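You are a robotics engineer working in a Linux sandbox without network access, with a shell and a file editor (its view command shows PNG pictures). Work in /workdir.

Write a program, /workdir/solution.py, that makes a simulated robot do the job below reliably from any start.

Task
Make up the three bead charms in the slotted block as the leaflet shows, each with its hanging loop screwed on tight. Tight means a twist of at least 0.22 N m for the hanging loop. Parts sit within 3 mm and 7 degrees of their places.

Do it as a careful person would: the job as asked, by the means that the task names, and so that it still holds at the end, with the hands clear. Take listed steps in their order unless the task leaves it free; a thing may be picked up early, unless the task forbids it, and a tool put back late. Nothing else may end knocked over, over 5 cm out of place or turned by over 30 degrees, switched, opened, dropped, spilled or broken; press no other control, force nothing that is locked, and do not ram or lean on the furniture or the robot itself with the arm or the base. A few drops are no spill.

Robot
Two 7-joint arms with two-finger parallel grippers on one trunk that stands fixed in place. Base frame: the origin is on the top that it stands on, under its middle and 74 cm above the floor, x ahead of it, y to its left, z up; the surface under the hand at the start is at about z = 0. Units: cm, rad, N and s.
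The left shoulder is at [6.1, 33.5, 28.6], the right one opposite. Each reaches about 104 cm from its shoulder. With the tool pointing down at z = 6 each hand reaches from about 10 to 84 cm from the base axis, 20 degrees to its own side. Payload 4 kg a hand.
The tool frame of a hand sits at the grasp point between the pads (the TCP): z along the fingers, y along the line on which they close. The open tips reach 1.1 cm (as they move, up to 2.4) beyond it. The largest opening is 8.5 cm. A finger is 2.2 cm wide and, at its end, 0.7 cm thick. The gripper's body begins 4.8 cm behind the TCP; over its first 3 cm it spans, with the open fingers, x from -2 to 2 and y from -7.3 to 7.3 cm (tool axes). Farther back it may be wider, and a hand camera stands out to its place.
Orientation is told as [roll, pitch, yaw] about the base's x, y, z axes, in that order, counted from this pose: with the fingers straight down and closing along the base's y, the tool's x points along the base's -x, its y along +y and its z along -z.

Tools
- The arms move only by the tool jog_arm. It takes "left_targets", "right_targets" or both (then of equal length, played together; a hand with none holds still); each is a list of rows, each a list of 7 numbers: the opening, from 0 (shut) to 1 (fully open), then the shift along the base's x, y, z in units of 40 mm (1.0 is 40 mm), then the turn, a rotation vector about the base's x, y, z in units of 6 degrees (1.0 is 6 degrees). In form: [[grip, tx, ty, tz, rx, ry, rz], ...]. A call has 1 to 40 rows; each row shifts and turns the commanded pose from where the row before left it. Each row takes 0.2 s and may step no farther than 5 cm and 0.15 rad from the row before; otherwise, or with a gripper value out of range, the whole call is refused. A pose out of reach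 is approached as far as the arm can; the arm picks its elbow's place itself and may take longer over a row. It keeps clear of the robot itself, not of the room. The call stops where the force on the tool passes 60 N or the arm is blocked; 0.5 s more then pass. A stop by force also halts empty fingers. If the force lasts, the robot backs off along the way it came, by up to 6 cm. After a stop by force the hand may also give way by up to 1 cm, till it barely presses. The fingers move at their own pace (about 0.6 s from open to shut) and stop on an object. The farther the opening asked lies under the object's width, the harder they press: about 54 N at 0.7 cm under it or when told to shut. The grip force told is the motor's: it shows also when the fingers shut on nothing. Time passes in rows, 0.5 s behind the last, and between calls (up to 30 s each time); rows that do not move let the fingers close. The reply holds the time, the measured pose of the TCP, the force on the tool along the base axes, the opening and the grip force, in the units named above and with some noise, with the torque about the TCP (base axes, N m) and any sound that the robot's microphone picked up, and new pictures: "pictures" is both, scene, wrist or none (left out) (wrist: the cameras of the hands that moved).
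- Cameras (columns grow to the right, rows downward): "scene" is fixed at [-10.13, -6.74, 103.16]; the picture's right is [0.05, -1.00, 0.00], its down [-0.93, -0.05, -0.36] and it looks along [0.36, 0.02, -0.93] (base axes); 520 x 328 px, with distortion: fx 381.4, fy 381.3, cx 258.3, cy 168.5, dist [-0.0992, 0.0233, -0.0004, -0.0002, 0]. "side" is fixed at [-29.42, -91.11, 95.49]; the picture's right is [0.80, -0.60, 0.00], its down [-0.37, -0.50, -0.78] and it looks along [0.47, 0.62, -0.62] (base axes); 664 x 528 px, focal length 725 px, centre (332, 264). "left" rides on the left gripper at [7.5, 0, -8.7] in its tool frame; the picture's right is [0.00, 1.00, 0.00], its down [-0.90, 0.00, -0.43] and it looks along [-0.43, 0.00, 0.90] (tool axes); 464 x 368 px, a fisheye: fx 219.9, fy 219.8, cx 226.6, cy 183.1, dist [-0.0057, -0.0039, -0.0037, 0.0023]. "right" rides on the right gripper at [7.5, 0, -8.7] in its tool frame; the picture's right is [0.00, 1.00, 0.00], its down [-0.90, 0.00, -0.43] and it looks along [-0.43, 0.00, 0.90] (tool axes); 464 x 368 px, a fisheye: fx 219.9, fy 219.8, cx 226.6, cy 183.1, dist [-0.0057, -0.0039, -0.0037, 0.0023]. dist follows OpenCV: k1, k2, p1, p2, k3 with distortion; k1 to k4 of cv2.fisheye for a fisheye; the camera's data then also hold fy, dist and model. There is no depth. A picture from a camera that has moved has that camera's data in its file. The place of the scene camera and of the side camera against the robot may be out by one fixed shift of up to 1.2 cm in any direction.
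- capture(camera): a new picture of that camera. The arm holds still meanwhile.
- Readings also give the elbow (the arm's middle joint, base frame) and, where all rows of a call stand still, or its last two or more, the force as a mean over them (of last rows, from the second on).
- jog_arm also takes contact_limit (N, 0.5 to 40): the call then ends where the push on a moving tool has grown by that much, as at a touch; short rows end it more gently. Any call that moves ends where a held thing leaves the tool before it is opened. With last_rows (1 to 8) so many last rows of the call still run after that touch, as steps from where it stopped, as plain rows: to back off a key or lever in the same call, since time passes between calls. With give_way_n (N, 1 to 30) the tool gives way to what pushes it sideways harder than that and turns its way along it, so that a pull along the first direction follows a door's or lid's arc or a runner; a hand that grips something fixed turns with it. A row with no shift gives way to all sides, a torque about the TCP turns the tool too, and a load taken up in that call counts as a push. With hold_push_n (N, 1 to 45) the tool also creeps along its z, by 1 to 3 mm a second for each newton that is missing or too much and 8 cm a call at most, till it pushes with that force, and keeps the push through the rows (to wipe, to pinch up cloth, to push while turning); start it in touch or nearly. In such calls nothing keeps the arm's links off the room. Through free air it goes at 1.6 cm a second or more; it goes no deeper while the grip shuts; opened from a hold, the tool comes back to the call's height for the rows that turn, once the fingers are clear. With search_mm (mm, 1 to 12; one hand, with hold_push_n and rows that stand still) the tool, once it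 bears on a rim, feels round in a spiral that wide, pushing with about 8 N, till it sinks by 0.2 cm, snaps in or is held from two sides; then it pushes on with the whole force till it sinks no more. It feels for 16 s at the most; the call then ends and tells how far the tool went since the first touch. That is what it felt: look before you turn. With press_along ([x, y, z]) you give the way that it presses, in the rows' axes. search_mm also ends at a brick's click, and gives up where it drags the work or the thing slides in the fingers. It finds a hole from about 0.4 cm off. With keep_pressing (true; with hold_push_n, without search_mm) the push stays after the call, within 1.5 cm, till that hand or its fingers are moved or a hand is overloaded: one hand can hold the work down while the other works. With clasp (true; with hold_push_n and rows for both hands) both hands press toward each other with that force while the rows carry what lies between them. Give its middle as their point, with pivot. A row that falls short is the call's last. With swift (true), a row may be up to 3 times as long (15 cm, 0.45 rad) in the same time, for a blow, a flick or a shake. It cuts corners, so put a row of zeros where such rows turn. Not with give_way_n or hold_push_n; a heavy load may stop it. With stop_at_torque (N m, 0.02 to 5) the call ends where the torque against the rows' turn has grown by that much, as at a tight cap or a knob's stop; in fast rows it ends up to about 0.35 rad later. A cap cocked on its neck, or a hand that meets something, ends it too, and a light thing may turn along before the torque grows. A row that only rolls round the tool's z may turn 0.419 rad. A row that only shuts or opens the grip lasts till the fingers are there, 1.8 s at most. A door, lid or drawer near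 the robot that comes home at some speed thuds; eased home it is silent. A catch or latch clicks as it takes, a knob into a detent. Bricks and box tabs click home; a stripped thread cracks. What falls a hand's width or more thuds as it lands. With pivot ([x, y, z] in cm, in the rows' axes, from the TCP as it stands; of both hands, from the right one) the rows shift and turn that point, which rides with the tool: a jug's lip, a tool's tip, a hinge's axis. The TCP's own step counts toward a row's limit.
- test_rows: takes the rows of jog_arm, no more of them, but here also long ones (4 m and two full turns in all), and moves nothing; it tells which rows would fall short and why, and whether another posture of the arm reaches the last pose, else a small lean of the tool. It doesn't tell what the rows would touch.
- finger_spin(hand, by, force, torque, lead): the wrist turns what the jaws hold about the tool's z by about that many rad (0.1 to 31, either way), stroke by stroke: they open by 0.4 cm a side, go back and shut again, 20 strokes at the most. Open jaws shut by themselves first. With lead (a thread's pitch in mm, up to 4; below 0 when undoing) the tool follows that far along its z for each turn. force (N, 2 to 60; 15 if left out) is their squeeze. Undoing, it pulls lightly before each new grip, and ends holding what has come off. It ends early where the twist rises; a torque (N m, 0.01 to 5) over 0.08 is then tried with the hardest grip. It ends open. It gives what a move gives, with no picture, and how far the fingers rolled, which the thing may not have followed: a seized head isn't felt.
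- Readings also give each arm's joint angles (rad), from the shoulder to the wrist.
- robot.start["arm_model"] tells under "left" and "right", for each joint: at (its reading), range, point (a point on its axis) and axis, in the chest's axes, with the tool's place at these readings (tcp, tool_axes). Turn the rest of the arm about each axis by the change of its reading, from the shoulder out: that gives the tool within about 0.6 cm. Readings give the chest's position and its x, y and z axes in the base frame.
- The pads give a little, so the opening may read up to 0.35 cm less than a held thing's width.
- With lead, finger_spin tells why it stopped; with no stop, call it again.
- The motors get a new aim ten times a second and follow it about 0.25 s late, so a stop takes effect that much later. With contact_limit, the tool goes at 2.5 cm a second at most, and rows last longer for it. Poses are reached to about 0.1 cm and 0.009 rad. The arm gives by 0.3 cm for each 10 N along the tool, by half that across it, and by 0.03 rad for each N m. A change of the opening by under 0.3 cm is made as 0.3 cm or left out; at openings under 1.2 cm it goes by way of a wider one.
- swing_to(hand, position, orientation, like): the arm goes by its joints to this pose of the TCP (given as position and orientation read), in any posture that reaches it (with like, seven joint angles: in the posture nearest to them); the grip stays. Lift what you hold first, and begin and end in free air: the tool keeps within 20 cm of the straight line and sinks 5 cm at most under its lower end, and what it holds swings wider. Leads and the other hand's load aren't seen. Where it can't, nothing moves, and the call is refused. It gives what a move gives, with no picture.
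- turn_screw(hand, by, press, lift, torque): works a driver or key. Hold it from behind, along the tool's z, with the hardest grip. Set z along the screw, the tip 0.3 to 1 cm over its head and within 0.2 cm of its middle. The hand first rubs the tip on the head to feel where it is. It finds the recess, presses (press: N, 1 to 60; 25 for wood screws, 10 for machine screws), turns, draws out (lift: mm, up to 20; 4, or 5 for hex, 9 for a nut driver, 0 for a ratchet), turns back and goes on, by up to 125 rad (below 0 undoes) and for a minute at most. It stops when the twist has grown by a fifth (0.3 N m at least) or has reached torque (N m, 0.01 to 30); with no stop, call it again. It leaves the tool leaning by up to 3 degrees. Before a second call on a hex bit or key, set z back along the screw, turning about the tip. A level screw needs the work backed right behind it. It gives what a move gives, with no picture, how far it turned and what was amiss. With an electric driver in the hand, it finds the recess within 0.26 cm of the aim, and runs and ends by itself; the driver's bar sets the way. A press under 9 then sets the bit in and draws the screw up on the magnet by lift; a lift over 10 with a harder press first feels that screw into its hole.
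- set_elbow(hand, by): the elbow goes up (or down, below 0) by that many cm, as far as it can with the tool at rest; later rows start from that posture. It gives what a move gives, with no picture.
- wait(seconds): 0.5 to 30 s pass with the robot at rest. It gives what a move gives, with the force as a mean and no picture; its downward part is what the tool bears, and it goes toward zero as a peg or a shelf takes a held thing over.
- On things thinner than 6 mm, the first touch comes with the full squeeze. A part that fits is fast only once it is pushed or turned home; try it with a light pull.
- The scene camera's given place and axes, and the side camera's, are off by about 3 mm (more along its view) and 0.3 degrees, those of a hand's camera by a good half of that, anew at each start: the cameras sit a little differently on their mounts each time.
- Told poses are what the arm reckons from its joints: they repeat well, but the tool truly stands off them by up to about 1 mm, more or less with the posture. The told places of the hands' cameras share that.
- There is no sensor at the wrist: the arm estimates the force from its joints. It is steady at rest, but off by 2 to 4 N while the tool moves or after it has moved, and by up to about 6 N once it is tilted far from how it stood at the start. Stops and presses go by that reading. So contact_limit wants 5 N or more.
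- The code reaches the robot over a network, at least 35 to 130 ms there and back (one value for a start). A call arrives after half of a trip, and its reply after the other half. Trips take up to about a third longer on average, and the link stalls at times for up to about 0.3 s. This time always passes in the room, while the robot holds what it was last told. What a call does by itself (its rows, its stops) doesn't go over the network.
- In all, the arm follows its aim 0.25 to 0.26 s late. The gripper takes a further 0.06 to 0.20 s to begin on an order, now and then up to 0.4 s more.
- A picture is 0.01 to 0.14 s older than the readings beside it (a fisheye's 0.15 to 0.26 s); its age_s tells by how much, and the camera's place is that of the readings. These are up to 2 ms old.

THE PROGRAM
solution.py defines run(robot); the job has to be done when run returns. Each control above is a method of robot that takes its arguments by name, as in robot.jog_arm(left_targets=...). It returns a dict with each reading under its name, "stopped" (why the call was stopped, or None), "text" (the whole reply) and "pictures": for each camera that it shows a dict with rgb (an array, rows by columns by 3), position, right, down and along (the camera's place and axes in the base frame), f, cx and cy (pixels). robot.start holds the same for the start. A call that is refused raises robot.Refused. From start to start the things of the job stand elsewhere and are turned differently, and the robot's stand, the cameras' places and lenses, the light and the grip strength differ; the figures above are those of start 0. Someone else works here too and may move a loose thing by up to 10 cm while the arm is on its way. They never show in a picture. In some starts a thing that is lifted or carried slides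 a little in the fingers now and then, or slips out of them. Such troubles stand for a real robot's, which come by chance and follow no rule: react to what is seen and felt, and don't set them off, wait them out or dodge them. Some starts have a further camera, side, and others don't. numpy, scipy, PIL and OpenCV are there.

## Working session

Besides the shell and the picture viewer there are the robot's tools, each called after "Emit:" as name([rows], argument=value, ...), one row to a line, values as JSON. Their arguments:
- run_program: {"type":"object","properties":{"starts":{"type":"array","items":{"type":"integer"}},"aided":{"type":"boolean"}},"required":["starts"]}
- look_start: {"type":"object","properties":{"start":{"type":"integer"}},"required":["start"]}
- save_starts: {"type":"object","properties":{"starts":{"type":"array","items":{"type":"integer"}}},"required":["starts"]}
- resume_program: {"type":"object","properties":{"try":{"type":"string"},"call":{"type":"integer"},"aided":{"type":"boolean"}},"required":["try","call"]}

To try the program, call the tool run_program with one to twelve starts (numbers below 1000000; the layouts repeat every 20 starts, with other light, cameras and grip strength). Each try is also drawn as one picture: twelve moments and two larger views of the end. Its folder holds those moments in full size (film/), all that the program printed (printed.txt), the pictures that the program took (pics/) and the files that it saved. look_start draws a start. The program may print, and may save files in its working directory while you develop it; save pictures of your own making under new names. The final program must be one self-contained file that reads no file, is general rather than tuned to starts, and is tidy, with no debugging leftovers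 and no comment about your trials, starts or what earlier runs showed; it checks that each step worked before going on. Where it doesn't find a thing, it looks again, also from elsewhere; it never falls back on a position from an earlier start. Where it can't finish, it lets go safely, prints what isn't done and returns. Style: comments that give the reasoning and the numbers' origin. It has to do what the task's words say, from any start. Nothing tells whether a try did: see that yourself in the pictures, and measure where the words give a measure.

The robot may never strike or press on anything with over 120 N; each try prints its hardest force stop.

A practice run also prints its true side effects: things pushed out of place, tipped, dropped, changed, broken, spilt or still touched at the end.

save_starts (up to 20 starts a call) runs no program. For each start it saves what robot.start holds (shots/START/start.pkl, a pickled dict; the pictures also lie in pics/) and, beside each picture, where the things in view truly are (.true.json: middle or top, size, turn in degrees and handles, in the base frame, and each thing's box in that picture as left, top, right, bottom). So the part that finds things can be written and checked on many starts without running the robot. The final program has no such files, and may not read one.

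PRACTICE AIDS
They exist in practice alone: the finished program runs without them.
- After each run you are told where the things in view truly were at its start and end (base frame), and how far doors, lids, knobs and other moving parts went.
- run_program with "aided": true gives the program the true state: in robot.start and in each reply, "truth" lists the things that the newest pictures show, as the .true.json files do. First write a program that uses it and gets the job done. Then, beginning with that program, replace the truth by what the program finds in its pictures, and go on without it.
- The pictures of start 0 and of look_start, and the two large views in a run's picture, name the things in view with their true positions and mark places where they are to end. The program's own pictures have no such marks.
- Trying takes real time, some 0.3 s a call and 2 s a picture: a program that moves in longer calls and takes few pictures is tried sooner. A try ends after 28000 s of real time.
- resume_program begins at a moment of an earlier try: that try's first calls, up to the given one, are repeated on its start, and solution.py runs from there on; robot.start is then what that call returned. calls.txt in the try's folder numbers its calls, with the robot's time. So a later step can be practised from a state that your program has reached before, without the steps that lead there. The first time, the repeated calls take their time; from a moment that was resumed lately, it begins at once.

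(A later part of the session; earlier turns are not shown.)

```bash
cd /workdir; ls; wc -l src/*; cat mk.sh; cat src/00_head.py src/10_view.py
```

```text
__pycache__
base.py
c1.py
cal013.pkl
dev.py
e1.py
e2.py
e3.py
e4.py
e5.py
e6.py
e7.py
e8.py
kin.py
lib.py
mk.sh
mkres.py
pics
runs
shots
solution.py
src
src_old
start0
t1.py
t10.py
t11.py
t12.py
t13.py
t14.py
t15.py
t16.py
t17.py
t18.py
t19.py
t2.py
t20.py
t3.py
t4.py
t5.py
t6.py
t7.py
t8.py
t9.py
v
x1.py
x2.py
x3.py
x4.py
  148 src/00_head.py
  129 src/10_view.py
   74 src/20_block.py
  157 src/30_brass.py
   87 src/40_beads.py
  150 src/50_arm.py
  160 src/60_bench.py
  277 src/65_fetch.py
  221 src/70_job.py
   65 src/90_dev.py
 1468 total
#!/bin/sh
cd /workdir; cat src/[0-9]*.py > solution.py; python3 -m py_compile solution.py
"""Makes up three bead charms in the slotted block and screws their hanging loops on.

Lengths are in cm and angles in degrees unless a name says otherwise. Everything is found
with the two hand cameras. The left hand does the bars and the loops, the right hand the beads.
"""
import contextlib
import itertools
from collections import namedtuple
from functools import partial

import cv2
import numpy as np
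from scipy.optimize import least_squares
from scipy.spatial.transform import Rotation

X, Y, Z = np.eye(3)

# ---------------------------------------------------------------- the kit, as measured

# The block's frame lies on the table under the middle slot, with x away from the labels.
SLOT_Y = (6.5, 0.0, -6.5)           # slots 1, 2 and 3
SLOT_SIZE, BLOCK_TOP, SLOT_FLOOR = (0.55, 2.3), 2.6, 0.8
LABEL_SIZE, LABEL_X, LABEL_Z = (1.6, 2.0), -3.8, 0.87
TRAY_FLOOR = 0.5
LOOSE_TOP = 3.6                     # finger tips at this height pass over the block and all loose parts

# A bar's frame lies in the end of its paddle, with z along the rod and y across the paddle.
BAR_LENGTH, COLLAR_TOP, ROD_RADIUS = 11.0, 3.0, 0.175
RAIL_Z = 2.2                        # height of a bar's axis on the tray's rails
ROD_TIP = SLOT_FLOOR + BAR_LENGTH

# A bead's frame lies in its middle and a loop's in the middle of its barrel, with z along the hole.
Part = namedtuple('Part', 'width height hole')
BIG, DARK, SPACER, LOOP = Part(2.7, 2.5, 0.7), Part(1.6, 1.4, 0.55), Part(2.2, 0.9, 0.55), Part(1.4, 1.2, 0.35)
# For each big bead: its range of hues, the saturation that sets it off from the bluish mat or the
# orange wood, and the least share of its outline that has this colour (the rest is flecks and eyelet).
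COLOURS = {'orange': (10, 35, 0.66, 0.35), 'yellow': (39, 65, 0.58, 0.45), 'teal': (150, 198, 0.30, 0.13),
           'blue': (203, 245, 0.33, 0.11), 'purple': (255, 305, 0.28, 0.16), 'pink': (315, 358, 0.24, 0.20)}
PARTS = {'dark': DARK, 'spacer': SPACER, 'loop': LOOP, **{colour: BIG for colour in COLOURS}}
RING_MIDDLE, RING_THICKNESS = 1.25, 0.4
THREAD_TURN, THREAD_LEAD = 6 * 360, 0.05    # from where a loop takes on the rod to where it is home; cm a turn
TIGHT = 0.22                        # N m

# The leaflet's steps 2 to 7, each for slots 1, 2 and 3.
STEPS = (('bar', 'bar', 'bar'), ('dark', 'dark', 'dark'), ('pink', 'yellow', 'teal'),
         ('spacer', 'spacer', 'spacer'), ('blue', 'purple', 'orange'), ('loop', 'loop', 'loop'))


class Setback(Exception):
    """A try that did not work; the step can be begun again."""


class Slipped(Setback):
    """What the hand held has left it."""


class Trouble(Exception):
    """A step that cannot be done."""


# ---------------------------------------------------------------- geometry

Pose = namedtuple('Pose', 'at axes')    # a place, and the frame's axes as columns


def turn(axis, degrees):
    return Rotation.from_rotvec(np.radians(degrees) * np.asarray(axis, float)).as_matrix()


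def tool_axes(yaw, pitch=0.0, roll=0.0):
    """With a pitch below 0 the fingers point away from the camera's side."""
    return turn(Z, yaw) @ turn(Y, pitch) @ turn(X, roll) @ np.diag([-1.0, 1.0, -1.0])


def tool_angles(axes):
    return Rotation.from_matrix(axes @ np.diag([-1.0, 1.0, -1.0])).as_euler('ZYX', degrees=True)


def chain(outer, inner):
    return Pose(outer.at + outer.axes @ inner.at, outer.axes @ inner.axes)


def inverse(pose):
    return Pose(-pose.axes.T @ pose.at, pose.axes.T)


def shifted(pose, by):
    return Pose(pose.at + by, pose.axes)


def at_height(pose, z):
    """The pose, raised to z if it is lower."""
    return shifted(pose, Z * max(0.0, z - pose.at[2]))


def level(x, y, z, yaw=0.0):
    return Pose(np.array([x, y, z], float), turn(Z, yaw))


def pointing(at, axis):
    """A pose with its z along an axis and its y level."""
    return Pose(np.asarray(at, float), turn(Z, heading(axis)) @ turn(Y, angle_between(Z, axis)))


def between(a, b, share):
    rotation = Rotation.from_matrix(b.axes @ a.axes.T).as_rotvec()
    return Pose(a.at + share * (b.at - a.at), Rotation.from_rotvec(share * rotation).as_matrix() @ a.axes)


def degrees_apart(a, b):
    return np.degrees(Rotation.from_matrix(a.axes @ b.axes.T).magnitude())


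def points_of(pose, points):
    return pose.at + np.asarray(points, float) @ pose.axes.T


def heading(vector):
    return np.degrees(np.arctan2(vector[1], vector[0]))


def wrap(degrees, period=360.0):
    return (degrees + period / 2) % period - period / 2


def angle_between(a, b):
    return np.degrees(np.arctan2(np.linalg.norm(np.cross(a, b)), np.dot(a, b)))


def apart(a, b):
    """The level distance between two places."""
    return np.hypot(a[0] - b[0], a[1] - b[1])


def box(xs, ys, zs):
    return np.array([(x, y, z) for x in xs for y in ys for z in zs], float)


def drum(radius, low, high, sides=12):
    turns = np.linspace(0, 2 * np.pi, sides, endpoint=False)
    return np.array([(radius * np.cos(t), radius * np.sin(t), z) for t in turns for z in (low, high)])


def finger_reach(opening):
    """How far the finger tips stand out beyond the TCP: 2.4 when shut, 1.1 when fully open."""
    return 2.4 - 1.3 * (opening / 8.5) ** 2.4


# ---------------------------------------------------------------- pictures

def gripper_shape(opening):
    """The gripper as its own camera sees it. A shape is a list of convex pieces, each given by its corners."""
    half, tip = opening / 2, finger_reach(opening)
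    body = np.vstack([box((-2, 2.2), (-3.2, 3.2), (-4.6,)), box((-3.5, 3.5), (-3.8, 3.8), (-7.5,))])
    pad = box((-1.15, 1.15), (half - 0.05, half + 0.75), (tip - 4.2, tip))
    finger = box((-0.9, 0.9), (half + 0.5, half + 1.5), (tip - 4.2, tip - 1.6))
    links = np.vstack([box((-1.6, 1.6), (half, half + 2.4), (tip - 4.2,)), box((-1.6, 1.6), (1.0, 7.3), (-7.0,)),
                       box((-1.6, 1.6), (5.0 + half / 2,), (-4.9,))])
    return [body] + [piece * (1, side, 1) for piece in (pad, finger, links) for side in (-1, 1)]


class View:
    """A hand camera's picture, with the hand's pose and the camera's mount on the hand."""

    def __init__(self, picture, hand, opening, mount, white):
        self.raw = picture['rgb']
        self.rgb = self.raw.astype(np.float32) * np.float32(white)
        self.focal = np.array([picture['f'], picture['fy']])
        self.centre = np.array([picture['cx'], picture['cy']])
        self.dist = picture['dist']
        self.hand, self.camera = hand, chain(hand, mount)
        # 1 where the picture shows the table; 0 outside the lens's circle and on what hides it.
        rows, columns = np.indices(self.raw.shape[:2])
        self.clear = np.float32((np.hypot(columns - self.centre[0], rows - self.centre[1]) < 224) & (rows < 330))
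        self.hide(gripper_shape(opening), hand)

    def project(self, points, camera=None):
        camera = camera or self.camera
        local = (np.asarray(points, float) - camera.at) @ camera.axes
        radius = np.maximum(np.hypot(local[..., 0], local[..., 1]), 1e-9)
        angle = np.arctan2(radius, local[..., 2])
        bent = angle * np.polyval([*self.dist[::-1], 1.0], np.minimum(angle, 1.2) ** 2)
        return local[..., :2] * (bent / radius)[..., None] * self.focal + self.centre

    def hide(self, shape, pose):
        for piece in shape:
            outline = cv2.convexHull(self.project(points_of(pose, piece)).astype(np.float32))
            cv2.fillConvexPoly(self.clear, np.round(outline).astype(np.int32), 0)

    def sample(self, image, points):
        pixels = self.project(points).astype(np.float32)
        return cv2.remap(image, pixels[..., 0], pixels[..., 1], cv2.INTER_LINEAR)

    def grey(self):
        return self.rgb.mean(2)

    def colours(self):
        """The log of red, green and blue, with shadows counting for less than changes of colour."""
        shade = np.log(self.rgb + 12)
        return shade - 0.7 * shade.mean(2, keepdims=True)

    def brass(self):
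        """How much each pixel looks like brass: about 1 on it, 0.35 on wood and 0 on grey."""
        _, green, blue = cv2.split(cv2.GaussianBlur(self.rgb, (0, 0), 0.6))
        glint = self.raw[..., :2].min(2) > 235      # burnt out, so without a colour of its own
        return np.where(glint, 1.0, 1.7 * (green - blue) / (green + blue + 12)).astype(np.float32)


def sheet(pose, half_x, half_y, per_cm):
    """A grid of points on the x-y plane of a pose, to see a picture as from straight above it."""
    xs, ys = (np.arange(-round(half * per_cm), round(half * per_cm) + 1) / per_cm for half in (half_x, half_y))
    return pose.at + xs[:, None, None] * pose.axes[:, 0] + ys[None, :, None] * pose.axes[:, 1]


def edge_kernel(outside, band):
    """Inside less outside along an outline; `outside` is each cell's signed distance from it."""
    return balanced(-outside * np.exp(-0.5 * (outside / band) ** 2))


def balanced(kernel):
    return np.where(kernel > 0, kernel / kernel.clip(0).sum(), kernel / (-kernel).clip(0).sum()).astype(np.float32)


def from_rectangle(size):
    return lambda cells: np.max(np.abs(cells[..., :2]) - np.array(size) / 2, axis=-1)


def from_circle(width):
    return lambda cells: np.hypot(cells[..., 0], cells[..., 1]) - width / 2


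def centre_on(view, image, guess, outline, half, play, band=0.08):
    """Shifts an outline in the plane of `guess` to where the image is brightest inside it against
    outside. Returns that place and the contrast there, which is 0 if the place is not in sight."""
    per_cm, half = 25, np.asarray(half) + 3 * band
    kernel = edge_kernel(outline(sheet(level(0, 0, 0), *half, per_cm)), band)
    cells = sheet(guess, *(half + play), per_cm)
    score = cv2.matchTemplate(view.sample(image, cells), kernel, cv2.TM_CCORR)
    hidden = cv2.matchTemplate(1 - view.sample(view.clear, cells), np.abs(kernel), cv2.TM_CCORR)
    i, j = np.unravel_index(np.where(hidden < 0.02, score, -np.inf).argmax(), score.shape)
    if not (0 < i < score.shape[0] - 1 and 0 < j < score.shape[1] - 1):
        return guess.at, 0.0
    shift = np.array([i + vertex(*score[i - 1:i + 2, j]), j + vertex(*score[i, j - 1:j + 2])])
    shift = (shift - (np.array(score.shape) - 1) / 2) / per_cm
    return guess.at + guess.axes[:, :2] @ shift, float(score[i, j])


def vertex(before, at, after):
    """Where the parabola through three even samples has its top, from the middle one."""
    return float(np.clip(0.5 * (before - after) / min(before - 2 * at + after, -1e-9), -0.5, 0.5))


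def peaks(score, least, spacing):
    """The cells of a map's separate tops, the highest first."""
    score, found = score.copy(), []
    while score.max() > least and len(found) < 40:
        i, j = np.unravel_index(score.argmax(), score.shape)
        found.append((i, j))
        cv2.circle(score, (int(j), int(i)), int(spacing), float(least), -1)
    return found


def unevenness(view, cells):
    """How far the ground at these points is from being all of one colour: over 0.15 if something lies there."""
    pixels = view.sample(cv2.GaussianBlur(view.colours(), (0, 0), 1.0), cells).reshape(-1, 3)
    return float(np.percentile(np.linalg.norm(pixels - np.median(pixels, axis=0), axis=1), 96))


def has_risen(before, after, place):
    """Whether what was at a place has gone up with the hand between two views, rather than stayed."""
    cells = sheet(level(*place), 1.3, 1.3, 15)
    seen = before.sample(before.colours(), cells)
    stayed, rose = (np.abs(after.sample(after.colours(), cells + lift) - seen).mean()
                    for lift in (0, after.hand.at - before.hand.at))
    return rose < stayed
```

```bash
cd /workdir; cat src/20_block.py src/30_brass.py
```

```text
# ---------------------------------------------------------------- finding the block

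# What is measured on the block: its three white labels and its three dark slots.
MARKS = ([((LABEL_X, y, LABEL_Z), LABEL_SIZE, 1) for y in SLOT_Y]
         + [((0.0, y, BLOCK_TOP), SLOT_SIZE, -1) for y in SLOT_Y])


def spot_block(view):
    """Rough poses for the block in a wide view, the likeliest first: three bright patches in a
    row, with a dark strip (the wood) beside them."""
    per_cm, found = 6, []
    shade = np.log(view.grey() + 10)
    for yaw in range(-40, 41, 4):
        plane = level(*view.hand.at[:2], LABEL_Z, yaw)
        cells = sheet(plane, 30, 40, per_cm)
        image = view.sample(shade, cells)
        seen = cv2.erode(view.sample(view.clear, cells), np.ones((11, 11)))
        patch = cv2.blur(image, (11, 7))

        def shifted(values, x, y):
            return np.roll(values, (-round(x * per_cm), -round(y * per_cm)), (0, 1))

        beside = [shifted(patch, x, y) for x, y in ((0, 2.2), (0, -2.2), (2.2, 0), (2.2, 2), (2.2, -2), (5, 0))]
        label = np.where(seen > 0.99, patch - np.max(beside, axis=0), 0)
        score = np.min([shifted(label, LABEL_X, y) for y in SLOT_Y], axis=0)
        i, j = np.unravel_index(score.argmax(), score.shape)
        found.append((score[i, j], level(*cells[i, j, :2], 0, yaw)))
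    poses = []
    for score, pose in sorted(found, key=lambda item: -item[0]):
        if score > 0.2 and all(apart(pose.at, other.at) > 4 for other in poses):
            poses.append(pose)
    return poses


def measure_marks(view, block, play):
    """The picture places of those marks that are in sight, by their number in MARKS."""
    grey, pixels = view.grey(), {}
    for number, (place, size, sign) in enumerate(MARKS):
        guess = Pose(points_of(block, place), block.axes)
        at, contrast = centre_on(view, sign * grey, guess, from_rectangle(size), np.array(size) / 2, play)
        if contrast > 0.12 * view.sample(grey, sheet(guess, 1.2, 1.4, 5)).mean():
            pixels[number] = view.project(at)
    return pixels


def white_of(view, block):
    """Gains for red, green and blue that make the labels' paper neutral."""
    paper = np.vstack([view.sample(view.raw.astype(np.float32), sheet(chain(block, level(*place)), 0.6, 0.8, 10))
                       .reshape(-1, 3) for place, _, sign in MARKS if sign > 0])
    colour = paper[paper.sum(1) > np.median(paper.sum(1))].mean(0)
    return colour.mean() / colour


def adjust(sightings, block, mount, mount_known):
    """Fits the block's pose, and unless it is known the camera's mount, to the marks measured in
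    several views. Views at different yaws tell the two apart. Returns both and the misfit in pixels."""
    marks = np.array([place for place, _, _ in MARKS])
    # A camera sits within about 0.17 cm and 0.003 rad of its told place; the arm's height is good to 0.06 cm.
    spread = np.array([5, 5, 0.06, 20] + [0.17] * 3 + [0.003] * 3) * np.where(np.arange(10) > 3, not mount_known, 1)

    def unpack(values):
        step = values * spread
        return (Pose(block.at * (1, 1, 0) + step[:3], turn(Z, step[3]) @ block.axes),
                Pose(mount.at + step[4:7], Rotation.from_rotvec(step[7:]).as_matrix() @ mount.axes))

    def misses(values):
        pose, camera = unpack(values)
        return np.concatenate([view.project(points_of(pose, marks[number]), chain(view.hand, camera)) - pixel
                               for view, pixels in sightings for number, pixel in pixels.items()])

    values = least_squares(lambda v: np.r_[misses(v) / 0.5, v], np.zeros(10), loss='soft_l1', f_scale=2).x
    return (*unpack(values), 1.5 * np.median(np.abs(misses(values))))


# ---------------------------------------------------------------- finding the brass parts

def rod_shape(low, high):
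    """In short lengths, as the fisheye bends straight lines."""
    cuts = np.linspace(low, high, int(np.ceil((high - low) / 2)) + 1)
    return [drum(ROD_RADIUS, a, b) for a, b in zip(cuts, cuts[1:])]


def ring_shape(radius=0.62, wire=0.08):
    def section(t):
        return [((radius + wire * np.cos(u)) * np.cos(t), wire * np.sin(u),
                 RING_MIDDLE + (radius + wire * np.cos(u)) * np.sin(t)) for u in np.arange(6) * np.pi / 3]
    turns = np.linspace(0, 2 * np.pi, 13)
    return [np.array(section(a) + section(b)) for a, b in zip(turns, turns[1:])]


PADDLE_SHAPE = [np.array([(x, side * y, z) for x in (-0.22, 0.22) for side in (-1, 1)
                          for y, z in ((0.7, 0), (1.1, 0.4), (1.1, 1.85), (0.45, 2.8))]),
                drum(0.45, 2.8, COLLAR_TOP)]
BAR_SHAPE = PADDLE_SHAPE + rod_shape(COLLAR_TOP, BAR_LENGTH)
LOOP_SHAPE = [drum(0.65, -0.6, 0.55, 16)] + ring_shape()        # the ring lies in the x-z plane


class Window:
    """The part of a view around a brass part, to compare with the part's outline at a trial pose."""
    FINE = 4        # outlines are drawn this many times finer than the picture

    def __init__(self, view, shape, pose, margin):
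        self.view = view
        pixels = view.project(points_of(pose, np.vstack(shape)))
        limit = np.array(view.clear.shape[::-1])
        self.low = np.clip(pixels.min(0) - margin, 0, limit - 2).astype(int)
        self.high = np.clip(pixels.max(0) + margin, self.low + 2, limit).astype(int)
        part = np.s_[self.low[1]:self.high[1], self.low[0]:self.high[0]]
        self.brass, self.clear = view.brass()[part], view.clear[part]

    def draw(self, shape, pose):
        size = self.high - self.low
        canvas = np.zeros((size[1] * self.FINE, size[0] * self.FINE), np.uint8)
        pixels = self.view.project(points_of(pose, np.vstack(shape))) - self.low
        corners = np.round(((pixels + 0.5) * self.FINE - 0.5) * 16).astype(np.int32)
        for piece in np.split(corners, np.cumsum([len(piece) for piece in shape])[:-1]):
            cv2.fillConvexPoly(canvas, cv2.convexHull(piece), 255, cv2.LINE_8, 4)
        return cv2.resize(canvas, tuple(int(n) for n in size), interpolation=cv2.INTER_AREA) / np.float32(255)

    def expect(self, shape, pose, blur):
        """Takes the brass's level from inside the outline and the ground's from around it."""
        inside = self.draw(shape, pose)
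        around = self.clear * (cv2.GaussianBlur(inside, (0, 0), blur) < 0.06)
        self.ground = (cv2.GaussianBlur(np.minimum(self.brass, 0.55) * around, (0, 0), 2 + blur)
                       / (cv2.GaussianBlur(around, (0, 0), 2 + blur) + 1e-6))
        body = self.brass[(inside > 0.9) & (self.clear > 0)]
        self.level = max(0.65, np.median(body)) if body.size else 1.0
        self.seen = cv2.GaussianBlur(np.minimum(self.brass, 1.1 * self.level) * self.clear, (0, 0), blur - 0.9)
        self.blur = blur

    def model(self, shape, pose):
        cover = cv2.GaussianBlur(self.draw(shape, pose), (0, 0), 0.9)
        return cover, (self.ground + cover * (self.level - self.ground)) * self.clear

    def misses(self, shape, pose):
        return (cv2.GaussianBlur(self.model(shape, pose)[1], (0, 0), self.blur - 0.9) - self.seen).ravel()

    def tally(self, shape, pose):
        """The misfit near the outline, and what it would be with no part there."""
        cover, model = self.model(shape, pose)
        near = cv2.dilate(cover, np.ones((7, 7))) > 0.3
        return np.array([((image - self.seen)[near] ** 2).sum() for image in (model, self.ground * self.clear)])


def nudged(pose, middle, step):
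    """The pose after a shift (cm) and a turn (degrees) about its own axes through `middle`."""
    axes = pose.axes @ Rotation.from_rotvec(np.radians(step[3:])).as_matrix()
    return Pose(points_of(pose, middle + step[:3]) - axes @ middle, axes)


def fit_shape(views, shape, pose, middle, spread):
    """Moves a shape till its outline matches the brass in the views, from blurred to sharp.
    `spread` is how far it may be off along and about its own axes (0: not at all).
    Returns the pose and how much of the brass there the shape explains (about 0.9 if it is right)."""
    middle, spread = np.array(middle, float), np.array(spread, float)
    free, step = np.flatnonzero(spread), np.zeros(6)
    probes = np.diag([0.04] * 3 + [np.degrees(0.04 / np.abs(np.vstack(shape) - middle).max())] * 2 + [3.0])
    windows = [Window(view, shape, pose, 24) for view in views]

    def misses(trial):
        # Neighbouring pixels err together, hence the low weight against `spread`.
        placed = nudged(pose, middle, trial)
        return np.concatenate([window.misses(shape, placed) for window in windows] + [0.5 * trial[free] / spread[free]])

    for blur in (3.0, 1.8, 1.2):
        for _ in range(4):
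            for window in windows:
                window.expect(shape, nudged(pose, middle, step), blur)
            slopes = np.array([(misses(step + probes[k]) - misses(step - probes[k])) / 2 for k in free])
            change = np.linalg.solve(slopes @ slopes.T, -slopes @ misses(step))
            step[free] += np.clip(change, -8, 8) * probes[free, free]
            if np.abs(change).max() < 0.1 * blur:
                break
    pose = nudged(pose, middle, step)
    left, whole = sum(window.tally(shape, pose) for window in windows)
    return pose, 1 - left / max(whole, 1e-6)


def spot_brass(view, middle, half):
    """Rough poses of the lying bars, and of other small brass things, within `half` of a place."""
    per_cm = 8
    cells = sheet(level(*middle[:2], 1.5), half + 9, half + 9, per_cm)
    brass = view.sample(view.brass() * view.clear, cells)
    radius = np.linalg.norm(sheet(level(0, 0, 0), 2.4, 2.4, per_cm), axis=-1)
    core, rim = (np.float32(mask / mask.sum()) for mask in (radius < 0.6, (radius > 1.8) & (radius < 2.4)))
    blobs = cv2.filter2D(brass, -1, core) - cv2.filter2D(brass, -1, rim)
    turns = np.radians(np.arange(0, 360, 1.5))
    along = np.stack([np.cos(turns), np.sin(turns)], -1)[:, None]
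    across = along[..., ::-1] * (-1, 1)
    bars, others = [], []
    for i, j in peaks(blobs * (np.abs(cells - middle)[..., :2].max(2) < half), 0.35, 2.2 * per_cm):
        def strip(side):
            spots = np.float32((i, j) + per_cm * (along * np.arange(2.2, 9, 0.2)[:, None] + across * side))
            return cv2.remap(brass, spots[..., 1], spots[..., 0], cv2.INTER_LINEAR)

        # A bar shows as a thin ridge of brass that runs away from its paddle.
        sides = np.arange(-0.45, 0.46, 0.15)
        ridges = np.array([np.percentile(strip(s) - np.maximum(strip(s - 0.6), strip(s + 0.6)), 35, axis=1)
                           for s in sides])
        side, way = np.unravel_index(ridges.argmax(), ridges.shape)
        if ridges.max() > 0.13:
            end = cells[i, j] + np.r_[sides[side] * across[way, 0] - 1.3 * along[way, 0], 0]
            bars.append(pointing(end, np.r_[along[way, 0], 0]))
        else:
            others.append(level(*cells[i, j]))
    return bars, others


def fit_bar(views, guess):
    """A lying bar's pose from two views, whether it is on the rails, on the table or askew."""
    starts = [on_sight_line(views[0], guess, z) for z in (0.5, RAIL_Z)]
    return max((fit_shape(views, BAR_SHAPE, start, (0, 0, 4), (1, 0.5, 0.7, 5, 8, 0)) for start in starts),
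               key=lambda fit: fit[1])


def on_sight_line(view, pose, z):
    """The pose at height z that the view shows in the same place."""
    sight = pose.at - view.camera.at
    return shifted(pose, sight * (z - pose.at[2]) / sight[2])


def fit_loop(views, guess):
    """A loop's pose from two views. Neither its ring's direction nor whether it stands is known."""
    at = on_sight_line(views[0], guess, 1.0).at
    standing = [fit_shape(views, LOOP_SHAPE, level(*at, yaw), (0, 0, 0.4), (0.5, 0.5, 0.4, 0, 0, 40))
                for yaw in (0, 45, 90, 135)]
    lying = [fit_shape(views, LOOP_SHAPE, pointing(at, turn(Z, yaw) @ X), (0, 0, 0.4), (0.4, 0.5, 0.5, 30, 10, 60))
             for yaw in range(0, 360, 45)]
    return max(standing + lying, key=lambda fit: fit[1])
```

```bash
cd /workdir; cat src/40_beads.py src/50_arm.py
```

```text
# ---------------------------------------------------------------- finding the beads

Sighting = namedtuple('Sighting', 'at name strength')


def sectors(grid, count):
    """Masks that cut a grid about its middle like a cake."""
    number = np.floor(np.arctan2(grid[..., 1], grid[..., 0]) / (2 * np.pi) * count) % count
    return [number == k for k in range(count)]


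def spot_beads(view, middle, half):
    """The beads that lie within `half` of a place, wherever their holes point."""
    per_cm = 8
    cells = sheet(level(*middle[:2], 1.3), half + 2, half + 2, per_cm)
    rgb, seen = view.sample(view.rgb, cells), view.sample(view.clear, cells)
    grid = sheet(level(0, 0, 0), 2.4, 2.4, per_cm)
    radius = np.linalg.norm(grid, axis=-1)

    def mean(image, mask):
        return cv2.filter2D(image, -1, np.float32(mask / mask.sum()))

    def tops(score, least, name):
        in_sight = mean(seen, radius < PARTS[name].width / 2 + 0.3) > 0.95
        return [Sighting(cells[i, j], name, float(score[i, j] / least)) for i, j in
                peaks(score * in_sight, least, 1.5 * per_cm) if np.abs(cells[i, j] - middle)[:2].max() <= half]

    def stands_out(image, bead):
        """By how much a disc exceeds its surroundings on nearly every side; an edge does so on half at most."""
        edge = bead.width / 2
        inner, outer = (radius > 0.45 * edge) & (radius < 0.9 * edge), (radius > edge + 0.1) & (radius < edge + 0.6)
        steps = [mean(image, inner & sector) - mean(image, outer & sector) for sector in sectors(grid, 10)]
        return np.sort(steps, axis=0)[1:4].mean(0)

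    # The big beads are told by their colour.
    hue, saturation, value = cv2.split(cv2.cvtColor(cv2.GaussianBlur(rgb, (0, 0), 0.6), cv2.COLOR_RGB2HSV))
    saturation *= value / (value + 4)       # the hue of black is noise
    big = []
    for name, (low, high, rich, least) in COLOURS.items():
        match = np.clip(np.minimum(hue - low, high - hue) / 6 + 0.5, 0, 1) * np.clip((saturation - rich) / 0.1 + 0.5, 0, 1)
        big += tops(mean(match, radius < 1.4) - mean(match, (radius > 1.8) & (radius < 2.4)), least, name)

    # A spacer is white on any ground. A dark bead is redder than the mat or darker than the table.
    red, _, blue = cv2.split(np.log(rgb + 12))
    tint = mean(red - blue, radius < 0.7)
    small = tops(stands_out(blue, SPACER) * (np.abs(tint) < 0.25), 0.16, 'spacer')
    small += tops(np.maximum(stands_out(red - blue, DARK), 0.6 * stands_out(-red, DARK)) * (tint > 0.08) * (tint < 0.8),
                  0.15, 'dark')

    beads = []
    for group in (big, small):
        for sighting in sorted(group, key=lambda s: -s.strength):
            if all(apart(sighting.at, other.at) > 0.42 * (PARTS[sighting.name].width + PARTS[other.name].width)
                   for other in beads):
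                beads.append(sighting)
    return beads


def find_outline(view, guess, bead, play=0.7):
    """The middle of a bead's round outline in the plane of `guess`. The root makes every side count,
    so that a hard shadow on one side does not draw the outline away."""
    per_cm, half = 20, bead.width / 2 + 0.3
    grid = sheet(level(0, 0, 0), half, half, per_cm)
    kernel = edge_kernel(from_circle(bead.width)(grid), 0.08)
    channels = cv2.split(view.sample(view.colours(), sheet(guess, half + play, half + play, per_cm)))
    score = sum(np.sqrt(np.linalg.norm([cv2.matchTemplate(channel, balanced(kernel * sector), cv2.TM_CCORR)
                                        for channel in channels], axis=0)) for sector in sectors(grid, 12))
    shift = (np.array(np.unravel_index(score.argmax(), score.shape)) - (len(score) - 1) / 2) / per_cm
    return guess.at + guess.axes[:, :2] @ shift


def find_hole(view, top, bead, play):
    """The middle of a bead's hole in the plane of `top`, and how much darker than its rim it is (0 to 1)."""
    shade = np.log(view.rgb[..., :2].mean(2) + 10)
    at, contrast = centre_on(view, -shade, top, from_circle(bead.hole), [bead.hole / 2] * 2, play, band=0.1)
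    return at, 1 - np.exp(-contrast)


def find_axis(view, middle, bead):
    """The direction of a bead's hole, if its mouth is turned to the camera, and the mouth's contrast."""
    sight = (view.camera.at - middle) / np.linalg.norm(view.camera.at - middle)
    face = pointing(middle + 0.45 * bead.height * sight, sight)
    hole, contrast = find_hole(view, face, bead, 0.36 * bead.width)
    aside = (hole - face.at) / (bead.height / 2)
    return aside + sight * np.sqrt(max(0.0, 1 - aside @ aside)), contrast


# ---------------------------------------------------------------- the arms

def hand_boxes(opening):
    """The hand as boxes in the tool's frame: fingers, inner and outer links, camera, body, wrist."""
    half = opening / 2
    return np.array([((-1.1, -half - 1.5, -2.0), (1.1, half + 1.5, finger_reach(opening))),
                     ((-2.0, -half - 3.3, -4.8), (2.0, half + 3.3, -2.0)),
                     ((-2.0, -7.3, -7.8), (2.0, 7.3, -4.2)),
                     ((2.0, -2.8, -12.0), (10.0, 2.8, -6.8)),
                     ((-3.8, -3.8, -14.0), (3.8, 3.8, -7.8)),
                     ((-4.7, -4.7, -35.0), (4.7, 4.7, -14.0))])


def tip_height(pose, opening):
    """The height of the finger tips' lowest corner."""
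    return points_of(pose, box((-1.1, 1.1), (0,), (finger_reach(opening),)))[:, 2].min()


class Arm:
    """One arm with its hand and camera. The lengths are those of robot.start['arm_model']."""
    UPPER, FORE, HAND = 42.1, 31.4, 31.0
    SPAN = (25.6, 68.0)         # from the shoulder to the wrist, between a folded and a nearly straight elbow

    def __init__(self, robot, side):
        self.robot, self.side = robot, side
        self.sign = 1 if side == 'left' else -1
        self.shoulder = np.array([6.0, 33.0 * self.sign, 28.6])
        self.home = Pose(np.array([30.0, 46.0 * self.sign, 22.0]), tool_axes(180))
        self.held = None        # the pose in the hand of the part that it holds
        self.take(robot.start)
        self.asked = min(self.opening, 8.5)
        picture = robot.start['pictures'][side]
        axes = Rotation.from_matrix(np.array([picture[k] for k in ('right', 'down', 'along')]).T).as_matrix()
        self.mount = chain(inverse(self.pose), Pose(np.array(picture['position']), axes))
        self.white = np.ones(3)
        self.block = None       # as this arm measures it: each arm errs in its own way

    def take(self, reply):
        """Takes in the readings of a reply."""
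        roll, pitch, yaw = np.degrees(reply[self.side + '_orientation'])
        self.pose = Pose(np.array(reply[self.side + '_position']), tool_axes(yaw, pitch, roll))
        self.opening = reply[self.side + '_opening']
        self.twist = reply[self.side + '_ft_torque'][2]
        if self.held and self.opening < 0.18:       # half of the thinnest part
            self.held = None
            raise Slipped('it slipped out of the fingers')
        return reply

    def wrist(self, pose):
        return pose.at - self.HAND * pose.axes[:, 2] - self.shoulder

    def posture(self, pose):
        """The joint angles for a pose with the elbow straight up, where it is clear of the mast and the table."""
        wrist = self.wrist(pose)
        cosine = (wrist @ wrist - self.UPPER ** 2 - self.FORE ** 2) / (2 * self.UPPER * self.FORE)
        bend = np.arccos(np.clip(cosine, -1, 1))
        lean = angle_between(Z, wrist) - heading((self.UPPER + self.FORE * np.cos(bend), self.FORE * np.sin(bend)))
        forearm = turn(Z, heading(wrist)) @ turn(Y, lean + np.degrees(bend))
        roll, droop, twist = Rotation.from_matrix(forearm.T @ pose.axes @ turn(Z, 180)).as_euler('ZYZ', degrees=True)
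        if abs(roll) > 135:
            roll, droop, twist = wrap(roll + 180), -droop, wrap(twist + 180)
        return np.array([-self.sign * heading(wrist), lean, 0, np.degrees(bend), self.sign * roll, droop, self.sign * twist])

    def reaches(self, pose):
        return self.SPAN[0] <= np.linalg.norm(self.wrist(pose)) <= self.SPAN[1] and abs(self.posture(pose)[5]) < 110

    def easy_yaw(self, place):
        """The yaw at which an upright hand has its last joint in the middle: camera away from the shoulder."""
        return 180 + heading(place - self.shoulder)

    def rows_through(self, poses, step):
        """Rows along straight lines from here through the poses, of `step` cm and 8 degrees at most."""
        rows, last = [], self.pose
        for pose in poses:
            shift = pose.at - last.at
            rotation = Rotation.from_matrix(pose.axes @ last.axes.T).as_rotvec(degrees=True)
            count = int(max(1, np.ceil(np.linalg.norm(shift) / step), np.ceil(np.linalg.norm(rotation) / 8)))
            rows += [[*(shift / 4 / count), *(rotation / 6 / count)]] * count
            last = pose
        return rows

    def send(self, rows, **options):
        """Plays rows of shifts and turns, up to a stop."""
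        for first in range(0, len(rows), 40):
            targets = [[float(self.asked / 8.5), *map(float, row)] for row in rows[first:first + 40]]
            reply = self.take(self.robot.jog_arm(**{self.side + '_targets': targets}, pictures='none', **options))
            if reply['stopped'] or 'out of reach' in reply['text']:
                break

    def off(self, pose):
        """How far the hand is from a pose, with a degree counting as 0.1 cm."""
        return max(np.linalg.norm(pose.at - self.pose.at), degrees_apart(pose, self.pose) / 10)

    def go(self, *poses, step=3.0):
        """Moves through free air."""
        if len(poses) > 1 or self.off(poses[0]) > 0.3:
            self.send(self.rows_through(poses, step))
        if 0.6 < self.off(poses[-1]) < 3:
            self.send(self.rows_through(poses[-1:], 0.5), contact_limit=12)
        if self.off(poses[-1]) > 0.6:
            raise Setback(f'the {self.side} arm did not get to {poses[-1].at.round(1)}')

    def settle(self, pose):
        """Moves through free air, and takes out the 0.1 cm by which a move falls short."""
        self.go(pose)
        for _ in range(3):
            if self.off(pose) > 0.03:
                self.send(self.rows_through([pose], 1.0))

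    def feel(self, pose, limit=8.0, step=0.25):
        """Moves slowly to a pose. Returns False if something was met on the way."""
        for _ in range(2):      # the force is only estimated, so one stop may be a false one
            self.send(self.rows_through([pose], step), contact_limit=limit)
            if np.linalg.norm(pose.at - self.pose.at) < 0.15:
                return True
            limit *= 0.7
        return False

    def rise(self, by):
        self.send(self.rows_through([shifted(self.pose, by * Z)], 1.5))

    def roll(self, degrees, pace, sink=0.0, **options):
        """Turns about the upright, `pace` degrees in a row. Returns how far the hand went round."""
        count, before = int(np.ceil(abs(degrees) / pace)), tool_angles(self.pose.axes)[0]
        self.send([[0, 0, -sink / 4 / count, 0, 0, degrees / 6 / count]] * count, **options)
        return degrees / 2 + wrap(tool_angles(self.pose.axes)[0] - before - degrees / 2)

    def jaws(self, opening):
        """Opens or shuts the jaws, and returns the opening at which they stand."""
        self.asked, self.held = opening, None
        self.send([[0] * 6])
        return self.opening

    def look(self):
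        self.send([[0] * 6] * 2)        # a picture is up to 0.26 s old, so the hand has to have been at rest
        picture = self.robot.capture(camera=self.side)['pictures'][self.side]
        return View(picture, self.pose, self.opening, self.mount, self.white)

    def swing(self, pose):
        """Crosses free air by the joints, and arrives with the elbow up. Along straight lines the
        elbow would drift, and in time wind the shoulder up to its end."""
        like = np.radians(np.clip(self.posture(pose), -160, 160))
        try:
            self.take(self.robot.swing_to(hand=self.side, position=pose.at.tolist(), like=like.tolist(),
                                          orientation=np.radians(tool_angles(pose.axes)[::-1]).tolist()))
        except self.robot.Refused:
            pass        # nothing has moved, and the straight line is left
        self.go(pose)
```

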